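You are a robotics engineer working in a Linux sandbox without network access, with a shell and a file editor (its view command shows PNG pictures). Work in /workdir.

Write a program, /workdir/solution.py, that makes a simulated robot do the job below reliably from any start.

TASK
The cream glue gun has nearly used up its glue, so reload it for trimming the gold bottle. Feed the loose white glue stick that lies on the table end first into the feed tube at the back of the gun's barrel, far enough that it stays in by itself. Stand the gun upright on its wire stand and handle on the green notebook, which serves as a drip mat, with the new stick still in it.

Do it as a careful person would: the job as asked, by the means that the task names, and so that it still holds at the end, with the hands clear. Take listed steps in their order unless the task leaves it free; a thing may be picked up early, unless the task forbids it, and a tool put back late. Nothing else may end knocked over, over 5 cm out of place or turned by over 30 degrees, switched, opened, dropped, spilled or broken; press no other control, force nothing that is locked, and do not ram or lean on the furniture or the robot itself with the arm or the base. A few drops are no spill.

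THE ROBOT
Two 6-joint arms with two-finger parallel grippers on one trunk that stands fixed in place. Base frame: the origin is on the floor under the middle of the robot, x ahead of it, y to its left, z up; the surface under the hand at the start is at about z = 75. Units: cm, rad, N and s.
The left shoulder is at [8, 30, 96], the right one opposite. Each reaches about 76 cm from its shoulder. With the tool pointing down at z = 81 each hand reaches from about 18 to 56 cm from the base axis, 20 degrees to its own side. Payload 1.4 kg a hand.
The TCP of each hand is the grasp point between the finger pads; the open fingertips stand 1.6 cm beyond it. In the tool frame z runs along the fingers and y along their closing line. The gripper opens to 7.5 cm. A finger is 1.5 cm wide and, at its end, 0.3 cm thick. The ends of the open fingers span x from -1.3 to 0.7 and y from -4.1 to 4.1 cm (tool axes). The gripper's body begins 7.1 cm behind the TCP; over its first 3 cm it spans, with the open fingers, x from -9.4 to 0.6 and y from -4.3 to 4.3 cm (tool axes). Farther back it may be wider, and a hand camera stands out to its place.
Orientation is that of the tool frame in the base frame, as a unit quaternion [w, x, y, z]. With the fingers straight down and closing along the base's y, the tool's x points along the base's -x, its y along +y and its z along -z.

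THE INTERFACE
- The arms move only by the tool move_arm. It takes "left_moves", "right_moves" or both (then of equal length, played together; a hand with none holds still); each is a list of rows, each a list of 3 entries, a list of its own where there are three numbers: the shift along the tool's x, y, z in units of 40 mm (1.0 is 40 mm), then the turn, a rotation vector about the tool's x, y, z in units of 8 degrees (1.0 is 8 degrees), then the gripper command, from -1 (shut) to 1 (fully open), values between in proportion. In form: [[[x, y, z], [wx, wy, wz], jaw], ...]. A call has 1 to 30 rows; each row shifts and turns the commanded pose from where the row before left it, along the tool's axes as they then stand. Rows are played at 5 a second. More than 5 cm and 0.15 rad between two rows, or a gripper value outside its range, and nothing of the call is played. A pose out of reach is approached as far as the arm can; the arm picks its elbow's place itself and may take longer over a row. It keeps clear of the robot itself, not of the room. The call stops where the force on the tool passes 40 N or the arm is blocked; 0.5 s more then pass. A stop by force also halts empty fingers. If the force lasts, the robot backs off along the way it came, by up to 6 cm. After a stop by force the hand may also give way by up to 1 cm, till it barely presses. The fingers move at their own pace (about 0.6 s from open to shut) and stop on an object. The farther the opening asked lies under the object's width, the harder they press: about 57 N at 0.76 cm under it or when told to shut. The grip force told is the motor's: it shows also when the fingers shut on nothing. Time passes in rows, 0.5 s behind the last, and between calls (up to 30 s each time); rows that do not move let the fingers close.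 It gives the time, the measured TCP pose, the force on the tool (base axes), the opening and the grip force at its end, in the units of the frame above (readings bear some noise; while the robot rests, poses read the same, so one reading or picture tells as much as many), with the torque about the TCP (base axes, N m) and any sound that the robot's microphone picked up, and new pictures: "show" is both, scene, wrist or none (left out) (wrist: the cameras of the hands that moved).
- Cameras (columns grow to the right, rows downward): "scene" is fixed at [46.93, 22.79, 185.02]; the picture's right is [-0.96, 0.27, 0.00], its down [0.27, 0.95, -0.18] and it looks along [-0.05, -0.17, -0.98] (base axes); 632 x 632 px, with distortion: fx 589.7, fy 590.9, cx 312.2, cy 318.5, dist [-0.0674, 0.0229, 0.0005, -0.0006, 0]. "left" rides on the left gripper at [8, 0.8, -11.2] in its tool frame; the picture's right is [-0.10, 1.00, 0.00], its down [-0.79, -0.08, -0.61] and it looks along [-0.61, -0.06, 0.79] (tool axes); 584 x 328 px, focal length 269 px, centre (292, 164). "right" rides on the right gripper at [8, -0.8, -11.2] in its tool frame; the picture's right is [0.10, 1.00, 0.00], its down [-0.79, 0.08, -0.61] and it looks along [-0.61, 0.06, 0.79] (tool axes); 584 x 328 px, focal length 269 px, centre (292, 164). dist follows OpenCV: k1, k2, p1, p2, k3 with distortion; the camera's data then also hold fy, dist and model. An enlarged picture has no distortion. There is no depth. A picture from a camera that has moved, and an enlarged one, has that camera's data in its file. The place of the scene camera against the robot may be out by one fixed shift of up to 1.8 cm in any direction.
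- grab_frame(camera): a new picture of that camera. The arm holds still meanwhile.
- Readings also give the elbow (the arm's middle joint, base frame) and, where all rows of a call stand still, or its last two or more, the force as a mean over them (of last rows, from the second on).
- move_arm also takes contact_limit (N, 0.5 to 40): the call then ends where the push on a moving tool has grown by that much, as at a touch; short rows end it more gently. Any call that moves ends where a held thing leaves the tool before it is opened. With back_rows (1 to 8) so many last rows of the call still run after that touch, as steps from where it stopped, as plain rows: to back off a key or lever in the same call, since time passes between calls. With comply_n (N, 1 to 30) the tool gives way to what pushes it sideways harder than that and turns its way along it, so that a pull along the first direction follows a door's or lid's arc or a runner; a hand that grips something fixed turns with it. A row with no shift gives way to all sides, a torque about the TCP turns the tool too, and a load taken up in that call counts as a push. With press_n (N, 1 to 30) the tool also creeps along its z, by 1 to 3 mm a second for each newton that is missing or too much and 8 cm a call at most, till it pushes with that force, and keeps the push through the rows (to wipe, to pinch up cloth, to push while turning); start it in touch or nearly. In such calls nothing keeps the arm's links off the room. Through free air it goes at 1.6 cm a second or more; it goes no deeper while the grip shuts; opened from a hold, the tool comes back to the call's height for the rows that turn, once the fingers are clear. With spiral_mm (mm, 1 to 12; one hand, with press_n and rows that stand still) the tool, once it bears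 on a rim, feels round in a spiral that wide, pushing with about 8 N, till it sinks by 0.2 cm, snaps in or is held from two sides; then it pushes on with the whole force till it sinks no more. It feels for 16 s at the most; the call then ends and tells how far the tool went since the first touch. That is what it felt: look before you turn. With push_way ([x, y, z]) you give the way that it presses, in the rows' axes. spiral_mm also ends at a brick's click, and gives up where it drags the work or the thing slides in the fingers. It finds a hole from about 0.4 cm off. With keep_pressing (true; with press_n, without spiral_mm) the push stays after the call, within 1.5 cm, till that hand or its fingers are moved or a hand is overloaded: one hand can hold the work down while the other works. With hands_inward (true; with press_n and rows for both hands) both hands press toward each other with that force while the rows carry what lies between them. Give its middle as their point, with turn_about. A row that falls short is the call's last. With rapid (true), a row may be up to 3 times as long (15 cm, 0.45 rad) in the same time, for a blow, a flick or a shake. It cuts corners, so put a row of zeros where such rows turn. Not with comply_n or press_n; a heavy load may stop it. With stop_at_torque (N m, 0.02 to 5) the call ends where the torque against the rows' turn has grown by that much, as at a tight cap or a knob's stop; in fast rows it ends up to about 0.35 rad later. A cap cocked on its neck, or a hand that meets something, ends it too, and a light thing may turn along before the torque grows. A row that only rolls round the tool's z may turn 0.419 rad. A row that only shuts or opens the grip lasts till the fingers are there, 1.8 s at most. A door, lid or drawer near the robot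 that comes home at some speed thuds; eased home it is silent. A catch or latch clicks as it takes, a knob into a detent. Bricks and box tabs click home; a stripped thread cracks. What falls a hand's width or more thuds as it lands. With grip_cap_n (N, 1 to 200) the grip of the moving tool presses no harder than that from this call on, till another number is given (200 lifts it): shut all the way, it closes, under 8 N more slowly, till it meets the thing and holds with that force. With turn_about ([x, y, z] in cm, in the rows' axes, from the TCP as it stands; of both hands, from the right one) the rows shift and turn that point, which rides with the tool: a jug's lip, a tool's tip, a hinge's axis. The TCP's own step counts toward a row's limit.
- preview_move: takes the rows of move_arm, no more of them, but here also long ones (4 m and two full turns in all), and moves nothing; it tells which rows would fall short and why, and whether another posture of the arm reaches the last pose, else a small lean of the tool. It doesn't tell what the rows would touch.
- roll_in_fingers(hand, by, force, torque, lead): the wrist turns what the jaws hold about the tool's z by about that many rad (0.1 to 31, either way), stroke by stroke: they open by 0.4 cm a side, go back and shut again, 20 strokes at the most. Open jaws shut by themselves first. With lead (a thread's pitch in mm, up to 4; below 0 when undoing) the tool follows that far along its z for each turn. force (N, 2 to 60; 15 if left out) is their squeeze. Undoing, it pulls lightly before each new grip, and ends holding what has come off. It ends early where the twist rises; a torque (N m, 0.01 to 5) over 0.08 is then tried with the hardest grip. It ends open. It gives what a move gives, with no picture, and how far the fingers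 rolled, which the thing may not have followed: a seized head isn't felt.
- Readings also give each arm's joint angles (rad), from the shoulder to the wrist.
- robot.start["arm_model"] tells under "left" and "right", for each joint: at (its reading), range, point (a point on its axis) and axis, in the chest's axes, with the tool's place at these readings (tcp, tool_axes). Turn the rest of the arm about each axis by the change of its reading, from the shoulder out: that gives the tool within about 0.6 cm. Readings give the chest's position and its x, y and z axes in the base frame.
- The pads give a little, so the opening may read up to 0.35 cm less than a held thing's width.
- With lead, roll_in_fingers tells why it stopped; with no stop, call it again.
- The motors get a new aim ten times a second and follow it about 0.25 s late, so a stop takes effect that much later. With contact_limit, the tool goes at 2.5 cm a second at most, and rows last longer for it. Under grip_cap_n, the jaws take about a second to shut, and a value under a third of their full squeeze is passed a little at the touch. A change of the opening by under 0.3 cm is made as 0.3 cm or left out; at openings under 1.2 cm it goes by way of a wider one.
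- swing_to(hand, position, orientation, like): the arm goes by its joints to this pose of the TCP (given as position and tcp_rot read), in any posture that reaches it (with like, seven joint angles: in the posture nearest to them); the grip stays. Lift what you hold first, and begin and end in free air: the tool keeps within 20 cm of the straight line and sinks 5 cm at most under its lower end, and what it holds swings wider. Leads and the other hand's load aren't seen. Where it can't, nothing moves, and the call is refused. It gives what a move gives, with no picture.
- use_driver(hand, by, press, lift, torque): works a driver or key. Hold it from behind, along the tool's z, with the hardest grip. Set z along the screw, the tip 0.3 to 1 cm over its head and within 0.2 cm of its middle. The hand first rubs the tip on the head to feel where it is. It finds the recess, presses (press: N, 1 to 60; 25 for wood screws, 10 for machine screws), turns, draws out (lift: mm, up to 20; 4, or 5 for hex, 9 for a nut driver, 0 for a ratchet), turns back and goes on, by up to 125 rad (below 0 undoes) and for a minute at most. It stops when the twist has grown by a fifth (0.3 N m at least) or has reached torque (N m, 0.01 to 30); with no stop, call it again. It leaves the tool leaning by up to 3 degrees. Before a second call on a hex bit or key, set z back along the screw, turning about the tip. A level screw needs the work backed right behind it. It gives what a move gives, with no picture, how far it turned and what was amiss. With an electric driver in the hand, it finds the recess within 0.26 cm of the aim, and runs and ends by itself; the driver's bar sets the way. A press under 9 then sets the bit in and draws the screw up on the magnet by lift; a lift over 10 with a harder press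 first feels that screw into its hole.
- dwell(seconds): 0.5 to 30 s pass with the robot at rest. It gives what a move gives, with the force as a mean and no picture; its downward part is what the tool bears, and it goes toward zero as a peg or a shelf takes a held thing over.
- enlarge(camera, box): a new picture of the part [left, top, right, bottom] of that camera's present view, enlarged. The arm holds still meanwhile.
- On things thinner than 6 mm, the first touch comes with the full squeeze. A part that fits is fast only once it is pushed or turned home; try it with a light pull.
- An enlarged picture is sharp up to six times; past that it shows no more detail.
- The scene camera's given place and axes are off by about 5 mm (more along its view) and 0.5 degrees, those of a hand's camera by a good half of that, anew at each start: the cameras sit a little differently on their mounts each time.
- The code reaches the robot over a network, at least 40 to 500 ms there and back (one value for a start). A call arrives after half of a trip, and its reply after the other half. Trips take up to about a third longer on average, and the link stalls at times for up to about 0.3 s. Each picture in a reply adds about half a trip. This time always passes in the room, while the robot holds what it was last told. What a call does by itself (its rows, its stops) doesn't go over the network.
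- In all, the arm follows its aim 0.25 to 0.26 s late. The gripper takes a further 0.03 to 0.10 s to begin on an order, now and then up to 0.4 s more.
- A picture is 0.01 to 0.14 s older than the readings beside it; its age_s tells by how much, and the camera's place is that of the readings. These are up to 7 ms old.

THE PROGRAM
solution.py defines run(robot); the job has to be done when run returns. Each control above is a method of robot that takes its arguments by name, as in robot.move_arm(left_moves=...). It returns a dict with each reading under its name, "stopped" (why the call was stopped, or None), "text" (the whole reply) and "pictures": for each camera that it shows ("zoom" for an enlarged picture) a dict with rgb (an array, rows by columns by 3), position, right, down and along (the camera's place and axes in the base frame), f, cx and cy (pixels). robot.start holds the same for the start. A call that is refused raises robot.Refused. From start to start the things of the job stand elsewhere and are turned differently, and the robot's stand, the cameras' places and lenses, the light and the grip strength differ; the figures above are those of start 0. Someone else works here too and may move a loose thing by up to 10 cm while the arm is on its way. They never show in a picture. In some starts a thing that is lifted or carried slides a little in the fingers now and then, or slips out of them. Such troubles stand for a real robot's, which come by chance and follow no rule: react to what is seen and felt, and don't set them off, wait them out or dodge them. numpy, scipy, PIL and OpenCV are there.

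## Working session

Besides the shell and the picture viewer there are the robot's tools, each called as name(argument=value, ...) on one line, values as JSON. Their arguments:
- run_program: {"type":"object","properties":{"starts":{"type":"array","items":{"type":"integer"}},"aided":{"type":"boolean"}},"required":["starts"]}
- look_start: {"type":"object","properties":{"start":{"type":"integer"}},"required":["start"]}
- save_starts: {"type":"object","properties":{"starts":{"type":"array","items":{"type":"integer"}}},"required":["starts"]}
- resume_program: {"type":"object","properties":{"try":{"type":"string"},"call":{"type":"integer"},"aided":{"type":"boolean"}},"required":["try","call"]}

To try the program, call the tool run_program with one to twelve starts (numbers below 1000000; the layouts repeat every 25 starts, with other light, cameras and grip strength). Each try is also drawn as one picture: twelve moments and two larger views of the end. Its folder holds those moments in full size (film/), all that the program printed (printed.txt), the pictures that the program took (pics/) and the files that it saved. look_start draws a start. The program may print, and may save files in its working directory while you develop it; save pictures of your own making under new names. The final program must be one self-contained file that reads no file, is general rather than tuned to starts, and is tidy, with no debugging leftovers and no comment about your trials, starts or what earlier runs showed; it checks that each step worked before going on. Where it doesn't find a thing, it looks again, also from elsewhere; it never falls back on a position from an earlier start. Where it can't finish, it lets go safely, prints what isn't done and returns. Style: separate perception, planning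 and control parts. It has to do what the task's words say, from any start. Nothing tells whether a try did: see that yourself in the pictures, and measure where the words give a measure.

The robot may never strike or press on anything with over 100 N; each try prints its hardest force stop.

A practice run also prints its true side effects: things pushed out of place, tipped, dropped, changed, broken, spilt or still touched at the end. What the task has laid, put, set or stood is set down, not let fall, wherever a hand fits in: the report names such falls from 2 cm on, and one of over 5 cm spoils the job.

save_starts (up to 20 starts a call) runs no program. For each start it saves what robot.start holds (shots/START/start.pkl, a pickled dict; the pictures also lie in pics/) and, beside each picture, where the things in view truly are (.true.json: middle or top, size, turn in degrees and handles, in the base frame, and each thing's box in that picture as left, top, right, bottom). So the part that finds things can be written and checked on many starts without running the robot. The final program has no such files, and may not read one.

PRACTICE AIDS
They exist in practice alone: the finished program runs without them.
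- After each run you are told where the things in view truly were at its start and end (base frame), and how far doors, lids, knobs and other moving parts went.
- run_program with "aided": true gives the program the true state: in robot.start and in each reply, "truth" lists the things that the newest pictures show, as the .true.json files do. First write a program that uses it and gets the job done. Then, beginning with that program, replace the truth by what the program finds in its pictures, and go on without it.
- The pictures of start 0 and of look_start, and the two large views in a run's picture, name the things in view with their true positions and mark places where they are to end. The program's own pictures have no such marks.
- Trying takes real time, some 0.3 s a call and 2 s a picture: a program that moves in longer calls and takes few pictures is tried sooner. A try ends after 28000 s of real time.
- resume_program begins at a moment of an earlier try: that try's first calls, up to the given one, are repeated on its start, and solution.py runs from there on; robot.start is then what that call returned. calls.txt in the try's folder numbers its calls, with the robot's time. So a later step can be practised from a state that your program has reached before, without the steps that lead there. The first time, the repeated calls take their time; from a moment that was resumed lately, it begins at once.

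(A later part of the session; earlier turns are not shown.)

```bash
cd /workdir; sed -n 520,1100p solution.py
```

```text
                     * (1 - self.green))


def sweep(picture, marks, turns, cell, count):
    """The `count` best places and turns on the table for a pattern of marks.

    A mark is a colour map, points of the thing, and a weight for that colour being found there.
    """
    pad = int(np.ceil(max(np.abs(points).max() for _, points, _ in marks) * 1.5 / cell))
    xs, ys = (np.arange(low - pad * cell, high + pad * cell, cell) for low, high in WORK_AREA.T)
    ground = np.stack([*np.meshgrid(xs, ys, indexing="ij"), np.full((len(xs), len(ys)), TABLE_Z)], axis=-1)
    rows, columns = len(xs) - 2 * pad, len(ys) - 2 * pad
    scores = np.zeros((len(turns), rows, columns), np.float32)
    for image, points, weight in marks:
        levels = np.floor(points[:, 2])
        for level in np.unique(levels):
            layer = points[levels == level]
            plan = sample(image.astype(np.float32), picture.project(ground + EZ * layer[:, 2].mean()), outside=0)
            plan *= weight / len(points)
            for k, angle in enumerate(turns):
                for i, j in np.round(layer @ turn(EZ * angle).T[:, :2] / cell).astype(int) + pad:
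                    scores[k] += plan[i:i + rows, j:j + columns]
    found = []
    for _ in range(count):
        k, i, j = np.unravel_index(scores.argmax(), scores.shape)
        found.append(Pose.level(xs[i + pad], ys[j + pad], TABLE_Z, turns[k]))
        alike = np.abs(wrapped(np.arange(len(turns)) - k, len(turns))) < len(turns) / 4
        scores[alike, max(i - pad // 2, 0):i + pad // 2, max(j - pad // 2, 0):j + pad // 2] = -np.inf
    return found


def beside(distance, *lines):
    """Points so far to either side of these rows of points."""
    return np.vstack([line + side * distance * unit(np.cross(line[-1] - line[0], EZ))
                      for line in lines for side in (-1, 1)])


def gun_guesses(picture, posture):
    colours = Colours(picture)
    limbs = posture(MOUTH + np.outer(np.arange(2, 14, 1.5), BORE)), posture(np.linspace([0, -6, 2], [0, -2.5, 5.3], 4))
    black_bits = posture([part.points.mean(axis=0) for part in (COLLAR, NOZZLE_SLEEVE, CORD_SLEEVE)])
    marks = [(colours.pale, beside(0.8, *limbs), 1.3), (colours.pale, beside(3.3, *limbs), -1.0),
             (ndimage.maximum_filter(colours.dark, 5), black_bits, 0.6)]
    return [place @ posture for place in sweep(picture, marks, np.arange(0, 360, 5) * DEG, 0.4, 10)]


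def stick_guesses(picture):
    colours = Colours(picture)
    spine = np.outer(np.linspace(-4.4, 4.4, 9), EY) + EZ * STICK_RADIUS
    past_ends = np.outer([-6.6, -5.9, 5.9, 6.6], EY) + EZ * STICK_RADIUS
    marks = [(colours.pale, spine, 1.2), (colours.pale, beside(1.2, spine), -1.0), (colours.pale, past_ends, -0.6)]
    return [pose.shifted(EZ * STICK_RADIUS) for pose in sweep(picture, marks, np.arange(0, 180, 5) * DEG, 0.3, 4)]


def book_guesses(picture):
    colours = Colours(picture)
    grid = steps_along([EX, EY], [1, 1], 1 / 4)
    rim = grid[np.abs(grid).max(axis=1) > 0.99]
    cover, border = (grid * [*(BOOK_HALF - 0.6), 0], rim * [*(BOOK_HALF + 0.8), 0])
    marks = [(colours.green - 2 * colours.wood, cover + EZ * BOOK_HEIGHT, 1.0),
             (colours.green - 0.1 * colours.wood, border + EZ * BOOK_HEIGHT, -1.5)]
    return [pose.shifted(EZ * BOOK_HEIGHT) for pose in sweep(picture, marks, np.arange(0, 180, 4) * DEG, 0.5, 1)]


def gun_from_above(picture, expected, reach=1.5, swing=0.0, lean=0.0, parts=GUN):
    """The gun in a picture from above: up to `reach` cm aside, `swing` rad turned, `lean` rad tilted.

    It may look a little larger or smaller than expected, but is given at the expected height.
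    """
    freedom = np.sqrt(np.square([[2, 2, 1.5], [lean, lean, 0.2]]) @ expected.R ** 2).ravel()
    fits = []
    for twist in steps_along(turn(EZ * expected.yaw).T, [lean, lean, swing], 8 * DEG):
        pose = expected.turned(twist, expected(GUN_HOLD))
        pose = slide_outline(parts, pose, picture, steps_along([EX, EY], [reach, reach], 0.35), 0.35)
        fits.append(fit_outline(parts, pose, [picture], freedom, (1, 0.7, 0.5, 0.25), GUN_HOLD))
    fit = max(fits, key=Fit.evidence)
    sight = fit.pose(GUN_HOLD) - picture.pose.p
    fit.pose = fit.pose.shifted(sight / sight[2] * (expected(GUN_HOLD) - fit.pose(GUN_HOLD))[2])
    return fit


def gun_from_hand(picture, expected, reach, prior=None):
    """The gun in the picture of a hand's camera, whose axes may be some degrees off."""
    fits = []
    for shift in steps_along([picture.pose.R[:, 2]], [0.6 * reach], 1.5):
        across = steps_along(picture.pose.R.T[:2], [reach, reach], 0.25)
        pose = slide_outline(GUN, expected.shifted(shift), picture, across, 0.25)
        fits.append(fit_outline(GUN, pose, [picture], [2] * 3 + [0.06] * 3, (1, 0.7, 0.5, 0.25), GUN_HOLD,
                                prior or expected))
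    return max(fits, key=Fit.quality)


def lying_stick(picture, expected, reach=0.8, play=0.0):
    """The stick on the table, up to `reach` cm aside; `play` is how far the camera's height may be off."""
    shifts = steps_along([EX, EY], [reach, reach], 0.15)
    pose = slide_outline(STICK, expected, picture, shifts, 0.2)
    return fit_outline(STICK, pose, [picture], [1, 1, play, 0.04 * play, 0, 0.2], (0.9, 0.9, 0.6, 0.4, 0.25))


def lying_book(picture, expected):
    return fit_outline(BOOK, expected, [picture], [0.5, 0.5, 0, 0, 0, 0.05], (1.2, 0.8, 0.5))


def is_plain_rod(picture, stick):
    """Whether what lies there is pale and smooth all along, and no longer or wider than the stick."""
    spine = np.outer(np.linspace(-4.3, 4.3, 60), EY)
    pixels = picture.project(stick(np.array([spine + EX * x for x in (-0.3, 0, 0.3)])))
    roughness = np.median(np.abs(np.diff(tones(sample(picture.rgb, pixels))[..., 0], axis=1)))
    pale = Colours(picture).pale.astype(np.float32)
    beyond = sample(pale, picture.project(stick(np.outer([-6, 6], EY))))
    flanks = sample(pale, picture.project(stick(np.array([spine - 1.3 * EX, spine + 1.3 * EX])))).mean(axis=1)
    return roughness < 0.035 and sample(pale, pixels).mean() > 0.6 and beyond.min() < 0.5 and flanks.max() < 0.55


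def depth_in_tube(picture, gun):
    """How deep the stick sits in the gun, going by how far it stands out; None if it is not there.

    It shows as a band of one hue that is bluer, or much lighter, than what lies on either side.
    """
    tube = gun @ TUBE
    lengths = np.arange(1.0, 2 * STICK_HALF, 0.05)
    blurred = cv2.GaussianBlur(picture.rgb.astype(np.float32), (0, 0), 0.08 * picture.scale(tube.p))
    hues = tones(blurred) * np.float32([0.25, 1, 1])
    across = unit(np.cross(tube.R[:, 1], tube.p - picture.pose.p))
    bands = []
    for aside, slant in product((-0.15, 0, 0.15), np.arange(-0.1, 0.11, 0.02)):
        spine = tube(np.outer(-lengths, EY)) + np.outer(aside + slant * lengths, across)
        left, *inner, right = (sample(hues, picture.project(spine + x * across)) for x in (-0.8, -0.3, 0, 0.3, 0.8))
        light, green, blue = np.transpose([inner[0] - left, inner[2] - right])
        contrast = np.maximum(blue - green, light - 0.075).min(axis=1)
        own = np.median(inner, axis=0)
        unlike = np.linalg.norm(own - np.median(own[lengths < 4], axis=0), axis=1)
        bands.append(ramp(contrast, 0.015, 0.045) * ramp(unlike, 0.3, 0.15))
    band = max(bands, key=np.sum)
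    end_face = 0.2      # the band seems longer by what shows of it
    depth = 2 * STICK_HALF + end_face - lengths[np.cumsum(band - 0.5).argmax()]
    return depth if band[lengths < 5.5].mean() > 0.5 else None


def barest(picture, spots, gun):
    """Those of these spots that have the least round them but wood and the gun itself."""
    wood, eye = Colours(picture).wood.astype(np.float32), gun.inverse()(picture.pose.p)

    def clutter(spot):
        points = spot + steps_along([EX, EY], [13, 13], 1)
        own = np.any([part.hides(eye, gun.inverse()(points), 1.0) for part in ANY_GUN], axis=0)
        return np.mean(~own & (sample(wood, picture.project(points)) < 0.5))

    shares = np.array([clutter(spot) for spot in spots])
    return spots[shares < shares.min() + 0.03]


def green_match(picture, book):
    """Near 1 where the cover's green fills this outline, as far as it shows, and lies nowhere round it."""
    colours = Colours(picture)
    spots = steps_along([EX, EY], BOOK_HALF + 3, 0.4)
    room = (BOOK_HALF - np.abs(spots[:, :2])).min(axis=1)
    green, wood = (sample(image.astype(np.float32), picture.project(book(spots)), outside=0)
                   for image in (colours.green, colours.wood))
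    right = green[room > 0].sum()
    return right / (right + green[room < -0.8].sum() + wood[room > 0.8].sum() + 10)


class FeedGauge:
    """Measures the held stick against the feed tube, with the scene camera and the hand's camera.

    Each camera sees the tube's collar and the stick at once, so neither's true place need be known.
    """

    def __init__(self, cameras, hand, gun, held):
        self.cameras, self.hand = cameras, hand
        self.gun = gun                  # as the scene camera has it
        self.held = held                # the stick in the tool's axes
        self.skew = Pose([0, 0, 0])     # takes the hand's readings to the scene camera's frame
        self.locked = False

    @property
    def tube(self):
        """The tube's mouth, in the frame of the hand's readings."""
        return self.skew.inverse() @ self.gun @ TUBE

    @property
    def way(self):
        return self.tube.R[:, 1]

    @property
    def tip(self):
        """The stick's tip now, in the tube's axes: aside, deep, up."""
        return (self.tube.inverse() @ self.hand.pose @ self.held)(STICK_TIP)

    def measure(self, with_stick=True):
        """Takes new pictures; tells whether they showed the collar and, if asked for, the stick."""
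        scene = self.cameras.close_up("scene", self.gun(MOUTH), 5)
        landmarks = self.tube([EY, -5 * EY, -13.5 * EZ])
        wrist = self.cameras.close_up(self.hand.side, landmarks, 1.5 if self.locked else 3)
        self.locked = any(self._fit_tube(scene, wrist, search)
                          and (not with_stick or self._fit_stick(scene, wrist.moved(self.skew), search))
                          for search in ((False, True) if self.locked else (True,)))
        return self.locked

    def _fit_tube(self, scene, wrist, search):
        gun = gun_from_above(scene, self.gun, 3.0 if search else 1.2).pose
        collar = fit_outline([COLLAR], gun, [scene], [0.3, 0.3, 0, 0, 0, 0], (0.8, 0.4, 0.2))
        seen = gun_from_hand(wrist, self.skew.inverse() @ collar.pose, 3.5 if search else 1.0, collar.pose)
        near_collar = fit_outline([COLLAR], seen.pose, [wrist], [0.1] * 3 + [0] * 3, (0.2, 0.12))
        if min(seen.quality(), collar.quality(), near_collar.quality()) < 0.5:
            return False
        self.gun, self.skew = collar.pose, collar.pose @ near_collar.pose.inverse()
        return True

    def _fit_stick(self, scene, wrist, search):
        tool = self.skew @ self.hand.pose
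        stick = tool @ self.held
        if search:
            stick = slide_outline(STICK, stick, wrist, steps_along(stick.R.T, [0.6, 2.0, 0.8], 0.12), 0.12)
            stick = fit_outline(STICK, stick, [wrist], [0.3, 0.3, 0.3, 0.07, 0, 0.03], (0.3, 0.2)).pose
        sight = unit(stick(STICK_TIP) - wrist.pose.p)
        stick = slide_outline(STICK, stick, scene, steps_along([sight], [1.2 if search else 0.3], 0.06), 0.06)
        tip_shows = (self.gun.inverse()(stick(STICK_TIP)) - MOUTH) @ BORE < -0.4
        freedom = [0.3, 0.3 * tip_shows, 0.3, 0.07, 0, 0.07]
        fit = fit_outline(STICK, stick, [scene, wrist], freedom, (0.25, 0.2, 0.15), STICK_TIP)
        if min(fit.quality(0), fit.quality(1)) < 0.35:
            return False
        self.held = tool.inverse() @ fit.pose
        return True


class Eyes:
    """Finds the things of the job, and looks again where one does not show."""

    def __init__(self, cameras):
        self.cameras = cameras

    def _search(self, name, guesses, confirm):
        for camera in self.cameras.viewpoints():
            for guess in guesses(self.cameras.whole(camera)):
                pose = confirm(guess, camera)
                if pose is not None:
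                    return pose
        raise Trouble(f"the {name} is nowhere to be seen")

    def find_gun(self):
        def ranked(picture):
            fits = [gun_from_above(picture, guess, 2.0, parts=ANY_GUN)
                    for posture in (STANDING, *FALLEN) for guess in gun_guesses(picture, posture)]
            return [fit.pose for fit in sorted(fits, key=Fit.evidence, reverse=True)[:2]]

        return self._search("glue gun", ranked, self.gun_at)

    def find_stick(self):
        return self._search("glue stick", stick_guesses, self.stick_at)

    def find_book(self):
        return self._search("notebook", book_guesses, self.book_at)

    def find_free_spots(self, gun, near):
        """Spots on the table for the gun, at most a hand's width from this place."""
        spots = np.array([*near(GUN_HOLD)[:2], TABLE_Z]) + steps_along([EX, EY], [10, 10], 5)
        return barest(self.cameras.whole("scene"), spots, gun)

    def gun_at(self, expected, camera="scene"):
        """The gun at rest, if it is about there."""
        picture = self.cameras.close_up(camera, expected(GUN_ENDS), 4)
        fit = gun_from_above(picture, expected, 2.0, 8 * DEG, 3.9 * DEG * stands(expected), ANY_GUN)
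        return fit.pose if fit.quality() > 0.35 and fit.quality(part=GUN.index(COLLAR)) > 0.4 else None

    def stick_at(self, expected, camera="scene"):
        """The lying stick, if it is about there."""
        near = camera != "scene"
        picture = self.cameras.close_up(camera, expected([STICK_TIP, -STICK_TIP]), 3.5)
        fit = lying_stick(picture, expected, 3.0 if near else 1.0, 1.0 if near else 0.0)
        return fit.pose if fit.quality() > 0.55 and is_plain_rod(picture, fit.pose) else None

    def book_at(self, expected, camera="scene"):
        """The notebook, if it is about there."""
        picture = self.cameras.close_up(camera, expected(BOOK[0].points), 3)
        fit = lying_book(picture, expected)
        return fit.pose if fit.quality() > 0.2 and green_match(picture, fit.pose) > 0.93 else None

    def gun_ahead(self, side, expected, reach):
        """The gun as the hand that comes to take it sees it."""
        picture = self.cameras.close_up(side, expected([MOUTH + EZ, NOZZLE, *FEET]), 3)
        fit = gun_from_hand(picture, expected, reach)
        return fit.pose if fit.quality() > 0.3 else None

    def held_gun(self, expected, grip):
        """The gun in the hand. From above, its tilt shows well only while it is about upright."""
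        picture = self.cameras.close_up("scene", expected(GUN_ENDS), 6)
        parts, lean = ANY_GUN + [grip.hand], 12.1 * DEG * stands(expected)
        fit = gun_from_above(picture, expected, 3.0, 0, 0.32 * lean, parts)
        if fit.quality() < 0.6:
            fit = max(fit, gun_from_above(picture, expected, 4.0, 8 * DEG, lean, parts), key=Fit.evidence)
        return fit.pose if fit.quality() > 0.33 and fit.evidence() > 8 else None

    def stick_depth(self, gun):
        """How deep the stick sits in the gun, if it does."""
        picture = self.cameras.close_up("scene", (gun @ TUBE)([[0, 0, 0], -2 * STICK_TIP]), 3)
        return depth_in_tube(picture, fit_outline([COLLAR], gun, [picture], [0.3, 0.3, 0, 0, 0, 0], (0.4, 0.2)).pose)


# ======================================================================================
# Planning: what an arm can reach
# ======================================================================================

class ArmModel:
    """Kinematics of one arm: base yaw, three pitch joints, wrist yaw and roll."""

    LEAST_BEND = 0.25
    HAND_BULK = np.array([[5.0, 0, -10], [-8, 0, -8], [-2, 0, -2]])     # camera, gripper's body, fingers

    def __init__(self, model, chest):
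        used = np.linalg.norm(model["axis"], axis=1) > 0.5
        self.rest = np.array(model["at"])[used]
        self.limits = np.array(model["range"])[used]
        self.points = chest(np.array(model["point"])[used])
        self.axes = unit(np.array(model["axis"])[used]) @ chest.R.T
        self.tool = chest @ Pose(model["tcp"], Rotation.from_matrix(np.array(model["tool_axes"]).T).as_matrix())
        wrist = self.points[5] + self.axes[5] * ((self.points[4] - self.points[5]) @ self.axes[5])
        self.wrist_in_tool = self.tool.inverse()(wrist)
        ahead = np.cross(self.axes[1], EZ)
        self.rest_bearing = np.arctan2(ahead[1], ahead[0])
        flat = np.array([[(p - self.points[0]) @ ahead, p[2]] for p in (*self.points[1:4], wrist)])
        links = np.diff(flat, axis=0)
        self.shoulder = flat[0]
        self.lengths = np.linalg.norm(links, axis=1)
        self.rest_slopes = np.arctan2(links[:, 0], links[:, 1])
        self.rest_slopes[1:] %= 2 * np.pi
        straight = self.rest[2] - (self.rest_slopes[1] - self.rest_slopes[0])
        self.limits[2, 0] = straight + self.LEAST_BEND

    def forward(self, joints):
        """The tool's pose, and a point and the direction of each joint's axis."""
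        motion, points, axes = Pose([0, 0, 0]), [], []
        for point, axis, change in zip(self.points, self.axes, joints - self.rest):
            points.append(motion(point))
            axes.append(motion.R @ axis)
            motion = motion @ Pose([0, 0, 0]).turned(axis * change, point)
        return motion @ self.tool, np.array(points), np.array(axes)

    def inverse(self, pose):
        """The joint angles for this pose; for one too far off, those of the stretched arm."""
        wrist, pointing = pose(self.wrist_in_tool), pose.R[:, 2]
        out = (wrist - self.points[0]) * [1, 1, 0]
        last_slope = np.pi - np.arctan2(pointing @ unit(out), -pointing[2])
        span = (np.array([np.linalg.norm(out), wrist[2]]) - self.shoulder
                - self.lengths[2] * np.array([np.sin(last_slope), np.cos(last_slope)]))
        upper, lower = self.lengths[:2]
        bend = np.arccos(np.clip((span @ span - upper ** 2 - lower ** 2) / (2 * upper * lower), -1, 1))
        slope = np.arctan2(*span) - np.arctan2(lower * np.sin(bend), upper + lower * np.cos(bend))
        joints = self.rest.copy()
        joints[0] += (np.arctan2(out[1], out[0]) - self.rest_bearing) * self.axes[0, 2]
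        joints[1:4] += np.diff(np.array([slope, slope + bend, last_slope]) - self.rest_slopes, prepend=0)
        for joint, column in ((4, 2), (5, 0)):
            reached, _, axes = self.forward(joints)
            axis, have, want = axes[joint], reached.R[:, column], pose.R[:, column]
            joints[joint] += np.arctan2(np.cross(have, want) @ axis, have @ want - (have @ axis) * (want @ axis))
        return joints

    def margin(self, *poses):
        """The least room that any joint has left at these poses (below 0: out of reach).

        Each cm between the hand and the shoulder, or the shelf that the arms stand on, counts as 0.1 rad.
        """
        joints = np.array([self.inverse(pose) for pose in poses])
        bulk = np.vstack([pose(self.HAND_BULK) for pose in poses]) - self.points[1]
        off_body = min(np.linalg.norm(bulk, axis=1).min() - 10, np.maximum(bulk[:, 0] - 13, bulk[:, 2] + 6).min())
        return min((joints - self.limits[:, 0]).min(), (self.limits[:, 1] - joints).min(), 0.1 * off_body)

    def limited(self, joints):
        return np.clip(joints, self.limits[:, 0], self.limits[:, 1])

    def in_reach(self, pose):
        """This pose, drawn toward the shoulder or pushed away from it as far as the joints need."""
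        inward = unit((self.points[0] - pose(self.wrist_in_tool)) * [1, 1, 0])
        options = [pose.shifted(inward * shift) for shift in sorted(np.arange(-10, 25, 0.5), key=abs)]
        return next((option for option in options if self.margin(option) > 0.1), pose)

    def jacobian(self, joints, point):
        """How a point that rides with the tool, and the tool's axes, move with each joint."""
        _, points, axes = self.forward(joints)
        return np.vstack([np.cross(axes, point - points).T, axes.T])

    def route(self, start, goal):
        """Poses from start to goal: the straight way if that is in reach, else the way by the joints."""
        shares = np.linspace(0, 1, 13)[1:]
        straight = [start.toward(goal, share) for share in shares]
        steps = np.diff([self.inverse(pose) for pose in [start] + straight], axis=0)
        if self.margin(*straight) > min(0.02, self.margin(start, goal) - 0.01) and np.abs(steps).max() < 0.6:
            return [goal]
        first, last = self.inverse(start), self.inverse(goal)
        return [self.forward(first + share * (last - first))[0] for share in shares[:-1]] + [goal]


# ======================================================================================
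# Planning: grasps and places
# ======================================================================================

def best(options, what):
    """The choice with the highest score among (score, choice) pairs."""
    if not options:
        raise Trouble(f"{what} is out of reach")
    return max(options, key=lambda option: option[0])[1]


def lookout(arm, place):
    """Poses high over the table: 0 is well out of the scene camera's way, the others look at the table."""
    x, y = arm.points[0, :2]
    ahead, outward = ((26, 14), (32, -2), (38, -18), (42, 2))[place]
    tool = Pose([x + ahead, y + np.sign(y) * outward, TABLE_Z + 29.5], axes_from(-EZ, -EX))
    return arm.in_reach(tool.turned(-EY * (0.8 if place else 0.3)))


def high_over(arm, tool):
    """A pose over this one at the table from which the hand passes over the standing gun."""
    return arm.in_reach(tool.shifted(16 * EZ))


def held_stick(lean):
    """The stick in the tool's axes, with the fingers leaning toward its tip."""
    along = np.array([np.cos(lean), 0, np.sin(lean)])
    return Pose([0, 0, 1.1], np.column_stack([EY, along, np.cross(EY, along)]))


@dataclass
class StickGrasp:
    heading: float      # of the end that will go in
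    roll: float
    held: Pose

    def tool(self, stick):
        yaw = self.heading + wrapped(stick.yaw - self.heading, np.pi)
        return Pose(stick.p, turn(EZ * yaw) @ turn(EY * self.roll)) @ self.held.inverse()


def plan_stick_grasp(arm, stick, gun, obstacles, opening):
    """A grasp across the stick's middle that leaves one end free and in the hand camera's view.

    The hand needs more room on the upper part of its way down, where that camera does not guide it yet.
    """
    hand = np.vstack([gripper_points(opening), CAMERA_POINTS])

    def clearance(poses):
        swept = gun.inverse()(np.vstack([pose(hand) for pose in poses]))
        return min(part.clearance(swept) for part in obstacles)

    options = []
    for end, roll, lean in product((0, np.pi), range(-36, 37, 6), (28, 20, 12)):
        grasp = StickGrasp(stick.yaw + end, roll * DEG, held_stick(lean * DEG))
        tool = grasp.tool(stick)
        reach = arm.margin(tool.shifted(-EZ), tool.shifted(5 * EZ))
        if reach < 0.03:
            continue
        high = high_over(arm, tool)
        room = min(clearance([high.toward(tool.shifted(5 * EZ), share) for share in np.linspace(0, 1, 6)]) - 1.0,
                   clearance([tool.shifted(2.5 * EZ), tool]) - 0.1)
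        if room > 0:
            options.append((6 * min(reach, 0.3) + 1.5 * min(room, 2.5) - 0.04 * abs(roll) + 0.06 * lean
                            - 0.03 * tool(arm.wrist_in_tool)[0], grasp))
    return best(options, "the glue stick")


def feed_pose(tube, held, roll, tip):
    """The tool with the stick along the bore and its tip at this place (tube axes)."""
    return tube @ Pose(np.asarray(tip) - STICK_TIP, turn(EY * roll)) @ held.inverse()


def feed_rolls(arm, tube, held):
    """Rolls of the feeding hand round the bore at which its camera looks on from the side, with the joints' room."""
    for roll in np.array([-75, -65, -55, 55, 65, 75]) * DEG:
        reach = arm.margin(*(feed_pose(tube, held, roll, EY * depth) for depth in (-3, 7)))
        if reach > 0.1:
            yield reach, roll


def plan_feed_roll(arm, tube, held):
    options = []
    for reach, roll in feed_rolls(arm, tube, held):
        toward_robot = (tube.R @ turn(EY * roll))[0, 2] < 0
        options.append((min(reach, 0.4) + toward_robot - 0.2 * abs(abs(roll) - 65 * DEG), roll))
    return best(options, "the feed tube")


def plan_gun_swing(arm, gun, grip):
    """How far askew the hand has to come to reach the gun."""
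    options = []
    for swing in np.linspace(-grip.most_swing, grip.most_swing, 31):
        reach = arm.margin((gun @ grip.tool).turned(EZ * swing))
        if reach > 0.08:
            options.append((min(reach, 0.3) - 0.8 * abs(swing), swing))
    return best(options, "the glue gun")


def ease(arm, gun, grip):
    """The room that the joints have for taking or leaving the gun there; more than 0.3 rad is no better."""
    tool = gun @ grip.tool
    return min(arm.margin(tool, tool.shifted(4 * EZ), tool.shifted(0.8 * gun.R @ grip.way_out)), 0.3)


def places_at(spots, posture):
    return [Pose.level(*spot, yaw) @ posture for spot in spots for yaw in np.arange(0, 360, 10) * DEG]


def turn_cost(gun, place):
    """Each turn of the gun drags its cord about."""
    return 0.06 * abs(wrapped(place.yaw - gun.yaw))


def plan_righting(arm, other_arm, gun, spots):
    """The next move for a fallen gun: the arm, its grip, and the place where the gun is put.

    `arm` stands it up if it can. Otherwise either arm first lays it where that can be done.
    """
    righting = side_grip(gun, BARE_BARREL, -10 * DEG, 15 * DEG)
    if ease(arm, gun, righting) > 0.15:
        takes, then, posture = [(arm, righting)], TOP_GRIP, STANDING
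    else:
        grips = [side_grip(gun, stretch, lean * DEG, roll * DEG)
                 for stretch, lean, roll in product((BARE_BARREL, BARE_HANDLE), (10, 25, 40), (0, -15, 15))]
        takes, then, posture = product((arm, other_arm), grips), righting, FALLEN[int(gun.R[2, 0] < 0)]
    places = [(max(ease(arm, place, then), 0), place) for place in places_at(spots, posture)]
    goal = best([(going_on - turn_cost(gun, place), place) for going_on, place in places], "the table")
    options = []
    for taker, grip in takes:
        taking = ease(taker, gun, grip)
        for going_on, place in places if taking > 0.1 else []:
            room = min(taking, ease(taker, place, grip))
            if room > 0.1:
                turns = turn_cost(gun, place) + 3 * turn_cost(place, goal) * (going_on < 0.15)
                options.append((room + going_on - turns, (taker, grip, place)))
    return best(options, "the fallen glue gun")


def ease_of_feeding(arm, gun):
    """The room that the joints have for feeding a stick, however it is held, into the gun where it stands."""
    return min(max((reach for reach, _ in feed_rolls(arm, gun @ TUBE, held_stick(lean * DEG))), default=0.0)
               for lean in (12, 28))


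def plan_feed_place(holding_arm, feeding_arm, gun, spots):
    """Where to stand the gun so that it can be held and fed. A step ahead would lay its cord over its old place."""
    options = []
    for place in places_at(spots, STANDING):
        room = min(ease(holding_arm, place, TOP_GRIP), ease_of_feeding(feeding_arm, place))
        if room > 0.15:
            options.append((room - turn_cost(gun, place) - 0.02 * abs(gun.inverse()(place.p)[1] + 4), place))
    return best(options, "the feed tube")


def room_on_book(book, points):
    """How far inside the notebook's edge the outermost of these points lies."""
    return (BOOK_HALF - np.abs(book.inverse()(np.atleast_2d(points))[:, :2])).min()


def plan_stand(arm, book, heading):
    """Where the gun is to stand: feet well on the notebook, nozzle over it, the hand on the robot's side."""
    options = []
    for yaw, middle in product(np.arange(0, 360, 4) * DEG, (1.6, 2.4, 3.2, 3.9)):
        gun = book @ Pose.level(0, 0, 0, yaw) @ Pose(-EY * middle)
        feet, nozzle = room_on_book(book, gun(FEET)), room_on_book(book, gun(NOZZLE))
        if feet < 1.0 or gun.R[0, 1] > -0.3:
            continue
        tool = gun @ TOP_GRIP.tool
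        reach = arm.margin(tool.shifted(-2 * EZ), tool.shifted(9 * EZ).turned(-0.2 * gun.R[:, 0]))
        if reach > 0.03:
            options.append((min(feet, 2.2) + 0.7 * min(nozzle, 1.3) + 6 * min(reach, 0.3)
                            - 0.2 * abs(wrapped(gun.yaw - heading)), gun))
    return best(options, "the notebook")


# ======================================================================================
# Control: hands and cameras
# ======================================================================================

class Hand:
    """One arm, moved to poses in the base frame."""

    FULL_GAP = 7.5
    STIFFNESS = np.array([8000.0, 8000, 8000, 1000, 1000, 1000])       # of the joints, N cm a rad
    FRICTION_PLAY = np.array([3.0, 12.0, 7.0, 7.0, 7.0, 4.5]) / 1000   # lead that a joint needs to move

    def __init__(self, robot, side):
```

```bash
cd /workdir; sed -n 1100,1480p solution.py
```

```text
    def __init__(self, robot, side):
        self.robot, self.side = robot, side
        self.reading = robot.start
        chest = Pose(robot.start["chest position"], np.array(robot.start["chest axes"]).T)
        self.model = ArmModel(robot.start["arm_model"][side], chest)
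        self.aim = self.pose
        self.last_way = np.zeros(6)     # which way each joint was last told to turn
        self.opening = self.gap if robot.start[side + "_grip_force"] < 5 else 0.0

    @property
    def pose(self):
        w, x, y, z = self.reading[self.side + "_tcp_rot"]
        return Pose(self.reading[self.side + "_position"], Rotation.from_quat([x, y, z, w]).as_matrix())

    @property
    def gap(self):
        return self.reading[self.side + "_finger_gap"]

    @property
    def holding(self):
        return self.opening == 0 and self.gap > 0.5

    def rows(self, aims):
        """The rows of move_arm that lead from the present aim through these."""
        jaw = float(np.clip(2 * self.opening / self.FULL_GAP - 1, -1, 1))
        changes = [a.inverse() @ b for a, b in zip([self.aim] + aims, aims)]
        return [[(c.p / 4).tolist(), (turn_vector(c.R) / (8 * DEG)).tolist(), jaw] for c in changes]

    def note(self, reading, aim):
        """Take in the reply to a move toward `aim`; after a stop the arm aims at where it is."""
        self.reading = reading
        change = self.model.inverse(aim) - self.model.inverse(self.aim)
        self.last_way = np.where(np.abs(change) > 0.002, np.sign(change), self.last_way)
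        played = not reading["stopped"] and "out of reach" not in reading["text"]
        self.aim = aim if played else self.pose
        return played

    def follow(self, poses, step=2.5, rest=0, helper=None):
        """Command the tool through these poses, `step` cm a row. Tells whether all rows were played.

        `helper` is the other hand with a pose that it is to go to meanwhile.
        """
        aims = []
        for pose in poses:
            start = aims[-1] if aims else self.aim
            count = max(1, int(np.ceil(max(start.distance(pose) / step, start.angle(pose) / min(0.13, 0.05 * step)))))
            aims += [start.toward(pose, (i + 1) / count) for i in range(count)]
        ways = {self: aims}
        if helper is not None:
            other, goal = helper
            ways[other] = [other.aim.toward(goal, (i + 1) / len(aims)) for i in range(len(aims))]
        for first in range(0, len(aims) + rest, 30):
            legs = {hand: (way + way[-1:] * rest)[first:first + 30] for hand, way in ways.items()}
            reading = self.robot.move_arm(**{hand.side + "_moves": hand.rows(leg) for hand, leg in legs.items()})
            if not all([hand.note(reading, leg[-1]) for hand, leg in legs.items()]):
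                return False
        return True

    def move(self, goal, step=2.5, rest=0):
        return self.follow(self.model.route(self.aim, goal), step, rest)

    def rise(self, height, step=2.5):
        return height <= 0 or self.move(self.model.in_reach(self.aim.shifted(EZ * height)), step)

    def park(self, place=0):
        """Go up, clear of what stands on the table, and then to a lookout."""
        self.rise(TABLE_Z + 21 - self.pose.p[2])
        self.move(lookout(self.model, place))

    def set_opening(self, opening):
        self.opening = opening
        return self.follow([self.aim], rest=2)

    def nudge(self, goal):
        """One step toward a near pose, with the lead that the joints' friction takes."""
        joints = self.model.inverse(self.pose)
        change, lead = self.model.inverse(goal) - joints, self.model.inverse(self.aim) - joints
        way = np.sign(change) * (np.abs(change) > 0.002)
        lead += change + 0.8 * self.FRICTION_PLAY * way * (way != self.last_way)
        return self.follow([self.model.forward(self.model.limited(joints + lead))[0]], 1.0)

    def settle(self, goal, tolerance=0.2, tries=4, most_lag=4.5):
        """Work off what friction and load leave between the tool and its goal."""
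        for _ in range(tries):
            if goal.distance(self.pose) < tolerance and goal.angle(self.pose) < 1.5 * DEG:
                return
            if self.aim.distance(self.pose) > most_lag:
                self.follow([self.pose])
                raise Trouble(f"something holds the {self.side} hand back")
            self.nudge(goal)

    def pressing(self, aim, force, point=(0, 0, 0)):
        """`aim` with the joints led on by as much as it takes to put this force on `point` (tool axes)."""
        joints = self.model.inverse(aim)
        lead = self.model.jacobian(joints, aim(point))[:3].T @ force / self.STIFFNESS
        return self.model.forward(self.model.limited(joints + lead))[0]

    def press(self, aim, force, point=(0, 0, 0), helper=None):
        return self.follow([self.pressing(aim, force, point)], 0.35, rest=1, helper=helper)

    def trimmed(self, shift, point, way):
        """The aim with `point` shifted; across `way` only by the joints that slide in a stroke along it."""
        joints = self.model.inverse(self.aim)
        slopes = self.model.jacobian(joints, self.aim(point))
        rates = np.abs(np.linalg.lstsq(slopes, [*way, 0, 0, 0], rcond=None)[0])
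        ease = np.minimum(1.5 * rates / self.FRICTION_PLAY, 1) ** 2 / np.linalg.norm(slopes[:3], axis=0).clip(15)
        eased, ahead = slopes[:3] * ease, way * (shift @ way)
        change = ease * np.linalg.solve(eased.T @ eased + 0.01 * np.eye(6), eased.T @ (shift - ahead))
        return self.model.forward(joints + change)[0].shifted(ahead)

    def stroke(self, aim, way, run_up=1.5):
        """Draw back and come to `aim` along `way` with the joints sliding.

        Friction then leaves the tool about the same distance off its aim each time.
        """
        joints = self.model.inverse(aim.shifted(-run_up * way))
        slack = np.clip(2 * (joints - self.model.inverse(aim)), -2 * self.FRICTION_PLAY, 2 * self.FRICTION_PLAY)
        drawn = self.model.forward(joints + slack)[0]
        return self.follow([drawn, drawn] + [aim.shifted(-back * way) for back in np.linspace(run_up, 0, 7)], 1.5)


class Cameras:
    """Takes pictures, whole or enlarged round given points."""

    def __init__(self, robot, hands):
        self.robot = robot
        self.hands = {hand.side: hand for hand in hands}
        self.lenses = {name: self.whole(name) for name in ("scene", *self.hands)}
        self.mounts = {side: hand.pose.inverse() @ self.lenses[side].pose for side, hand in self.hands.items()}

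    def whole(self, name):
        return Picture(self.robot.grab_frame(camera=name)["pictures"][name])

    def viewpoints(self):
        """Names of cameras to look with, one after the other; the free hands move in between."""
        yield "scene"
        free = [hand for hand in self.hands.values() if not hand.holding]
        for place in (0, 1):
            for hand in free:
                hand.park(place)
            yield "scene"
        for hand in free:
            for place in (1, 2, 3):
                hand.park(place)
                yield hand.side
            hand.park()

    def close_up(self, name, points, border):
        """An enlarged picture that shows these points with `border` cm round them."""
        lens = self.lenses[name]
        if name in self.hands:
            lens.pose = self.hands[name].pose @ self.mounts[name]
        points = np.atleast_2d(points)
        pixels, room = lens.project(points), border * lens.scale(points)[:, None]
        low = np.clip((pixels - room).min(axis=0), 0, lens.size)
        high = np.clip((pixels + room).max(axis=0), 0, lens.size)
        size = lens.size * np.clip(((high - low) / lens.size).max(), 1 / 6, 1)
        corner = np.clip((low + high - size) / 2, 0, lens.size - size)
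        box = [int(round(v)) for v in (*corner, *(corner + size))]
        return Picture(self.robot.enlarge(camera=name, box=box)["pictures"]["zoom"])


# ======================================================================================
# Control: the work of each hand
# ======================================================================================

def need(result, problem):
    if result is None:
        raise Trouble(problem)
    return result


class StickHand:
    """The hand that feeds the stick."""

    OPENING = 3.0
    FEED_DEPTH = BORE_DEPTH - 0.12
    MOST_PUSH = 28.0
    FLEX = 0.04     # cm a newton by which the arm's links bend, unseen by its readings

    def __init__(self, hand, eyes):
        self.hand, self.eyes = hand, eyes
        self.grasp = None
        self.found_at = None    # where the stick was at first
        self.laying = None      # the tool's pose for laying the held stick there
        self.gauge = None       # set while the hand is at the tube
        self.roll = 0.0         # of the hand round the bore

    @property
    def has_stick(self):
        return self.hand.holding and self.hand.gap < 1.4

    def check_hold(self):
        if not self.has_stick:
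            raise Trouble("the glue stick is not in the fingers")

    def find(self, gun, obstacles):
        """Look for the lying stick, with the hand out of the way, and for a grasp clear of these parts."""
        self.hand.park()
        stick = self.eyes.find_stick()
        self.grasp = plan_stick_grasp(self.hand.model, stick, gun, obstacles, self.OPENING)
        self.found_at = self.found_at or stick
        return stick

    def pick(self, gun, obstacles):
        """Take the stick off the table, clear of these parts (in the gun's axes).

        A narrow gap shows that only the fingers' ends have it; it is then laid down and taken anew.
        """
        hand = self.hand
        for least_gap in (0.88, 0.88, 0.88, 0.6):
            if self._straddle(self.find(gun, obstacles)):
                hand.set_opening(0)
                self.laying = Pose([*self.found_at.p[:2], min(hand.pose.p[2], TABLE_Z + 2)], hand.pose.R)
                if self.has_stick and hand.rise(5) and self.has_stick and hand.gap > least_gap:
                    return
            self.retire()
        raise Trouble("the glue stick could not be picked up")

    def _straddle(self, stick):
        """Bring the open fingers down round the stick's middle; tells whether it still lies there."""
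        hand, grasp = self.hand, self.grasp
        hand.opening = self.OPENING
        hand.move(high_over(hand.model, grasp.tool(stick)))
        for height in (5.0, 2.5):
            above = grasp.tool(stick).shifted(EZ * height)
            hand.move(above)
            hand.settle(above, tolerance=0.3)
            stick = self.eyes.stick_at(stick, hand.side)
            if stick is None:
                return False
        tool = grasp.tool(stick)
        hand.settle(tool.shifted(1.5 * EZ))
        hand.follow([hand.aim.shifted(EZ * (tool.p[2] - 1.3 - hand.aim.p[2]))], 0.8, rest=1)
        stick = self.eyes.stick_at(stick, hand.side)
        if stick is None:
            return False
        aside, along, _ = stick.inverse()(hand.pose(grasp.held.p))
        return abs(aside) < 0.9 and abs(along) < 0.9

    def _with_tip_at(self, depth, away=0.0):
        """The tool with the stick along the bore, its tip this deep and so far off toward the hand's side."""
        return feed_pose(self.gauge.tube, self.gauge.held, self.roll, turn(EY * self.roll) @ [0, depth, away])

    def _come_beside_mouth(self, gun, held):
        """Bring the hand, with the stick or without, to where its camera has the tube in view."""
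        hand, with_stick = self.hand, self.hand.opening == 0
        gauge = FeedGauge(self.eyes.cameras, hand, gun, held)
        self.roll = plan_feed_roll(hand.model, gauge.tube, held)
        self.gauge = gauge
        waiting = self._with_tip_at(-3, 8)
        hand.rise(waiting.p[2] - hand.aim.p[2] - 3)
        hand.move(waiting)
        for depth, away in ((-1.8, 4.5), (-2.8, 4.0), (-1.0, 5.5), (-2.0, 3.5)):
            if with_stick:
                self.check_hold()
            hand.move(self._with_tip_at(depth, away))
            hand.settle(self._with_tip_at(depth, away), tolerance=0.4)
            if self.has_stick == with_stick and gauge.measure(with_stick):
                return gauge
        raise Trouble("the stick and the feed tube can't be made out together")

    def _line_up(self, gun):
        """Bring the stick in line with the bore, its tip just short of the mouth."""
        hand, gauge = self.hand, self._come_beside_mouth(gun, self.grasp.held)
        hand.follow([self._with_tip_at(-2.5, away) for away in (3, 0)], 1.5)
        hand.stroke(self._with_tip_at(-1.2), gauge.way)
        for _ in range(7):
            seen = gauge.measure()
            slant = np.linalg.norm(turn_between(hand.pose.R @ gauge.held.R[:, 1], gauge.way))
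            if seen and np.linalg.norm(gauge.tip + 0.7 * EY) < 0.35 and slant < 2 * DEG:
                return
            hand.stroke(self._with_tip_at(-0.7) @ hand.pose.inverse() @ hand.aim, gauge.way)
            self.check_hold()
        raise Trouble("the stick does not line up with the feed tube")

    def enter(self, gun):
        """Dab the tip at the mouth until it is in: the bore leaves only a millimetre of play.

        Gives the aim at which the tip rests in the mouth.
        """
        self._line_up(gun)
        hand, gauge = self.hand, self.gauge
        gain = np.array([0.6, 1.0, 0.6])
        for _ in range(25):
            point, way = gauge.held(STICK_TIP), gauge.way
            hand.stroke(hand.trimmed(gauge.tube.R @ (gain * (0.1 * EY - gauge.tip)), point, way), way)
            self.check_hold()
            gain = np.full(3, 0.45)
            aside, deep, up = gauge.tip
            if np.hypot(aside, up) > 0.1 or deep < -0.05:
                continue
            resting = hand.aim
            hand.press(resting, 3.5 * way, point)
            seen = gauge.measure()
            aside, deep, up = gauge.tip
            if seen and deep > 0.03 and np.hypot(aside, up) < (0.22 if deep > 0.17 else 0.11):
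                return resting
            hand.follow([resting.shifted(-1.5 * way)], 0.8)
            hand.stroke(resting.shifted(-0.8 * way), way)
            gauge.measure()
            gain[1] = 1.0
        raise Trouble("the stick does not enter the feed tube")

    def push(self, resting, holder):
        """Push the stick down the bore, no harder than it takes, with the gun held against it."""
        hand, gauge = self.hand, self.gauge
        point, way = gauge.held(STICK_TIP), gauge.way
        start = hand.pose(point)

        def lean(force):
            aim = resting.shifted(way * ((hand.pose(point) - start) @ way))
            hand.press(aim, force * way, point, holder.bracing(-force * way))

        force = force_when_seen = 4.0
        limit, depth = self.MOST_PUSH, gauge.tip[1]
        for _ in range(40):
            lean(force)
            self.check_hold()
            progress = gauge.tip[1] - self.FLEX * (force - force_when_seen) - depth
            depth += progress
            if depth > 2.6 and progress > 0.1 and gauge.measure(with_stick=False):
                force_when_seen, depth = force, gauge.tip[1]
            if progress > 0.3 and depth > 1.5 and force > 6:
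                limit = min(force + 4, self.MOST_PUSH)
            missing = self.FEED_DEPTH - depth
            home = missing < 0.1 + 0.2 * progress or (missing < 0.28 and progress < 0.08)
            if home or force >= limit:
                break
            force += np.clip(5 * (min(0.5 * missing + 0.06, 0.8) - progress), -3, 2)
        for share in (0.35, 0.0):
            lean(share * force)
        if depth < 1.0:
            raise Trouble("the stick does not go down the feed tube")

    def leave_stick(self):
        """Open the fingers and draw them off the stick sideways."""
        hand = self.hand
        hand.set_opening(self.OPENING)
        clear = hand.aim.shifted(-4 * hand.aim.R[:, 2])
        hand.follow([clear], 1.0)
        hand.move(clear.shifted(-4 * clear.R[:, 2] - 7 * self.gauge.way))
        self.gauge = None

    def regrip(self, gun, depth):
        """Take the stick, which is this deep in the tube, 4.5 cm behind the mouth. Gives the aim there."""
        hand = self.hand
        hand.opening = self.OPENING
        gauge = self._come_beside_mouth(gun, held_stick(28 * DEG).shifted(-0.6 * EZ))
        for away in (3, 0):
            hand.move(self._with_tip_at(0.5, away), 1.5)
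            hand.settle(self._with_tip_at(0.5, away))
        gauge.measure(with_stick=False)
        hand.settle(self._with_tip_at(0.5))
        hand.set_opening(0)
        self.check_hold()
        gauge.measure(with_stick=False)
        gauge.held = gauge.held @ Pose(EY * (depth - gauge.tip[1]))
        return hand.aim

    def retire(self):
        """Leave the stick in the tube or lay it back, if it is still held, and take the hand out of the way."""
        hand = self.hand
        if self.gauge is not None:
            if hand.holding and self.gauge.tip[1] > 0.5:
                self.leave_stick()
            else:
                hand.follow([hand.pose.shifted(-5 * self.gauge.way)], 1.0)
        for height, step in ((16, 2.5), (2, 2.0), (-1, 0.6)):
            if hand.holding and self.laying:
                hand.move(hand.model.in_reach(self.laying.shifted(EZ * height)), step)
        self.gauge = None
        if hand.opening == 0:
            hand.set_opening(self.OPENING)
        hand.park()


class GunHand:
    """A hand that holds and carries the gun."""

    CARRY_HEIGHT = 22.0     # lifts the cord clear of what it lies on
```

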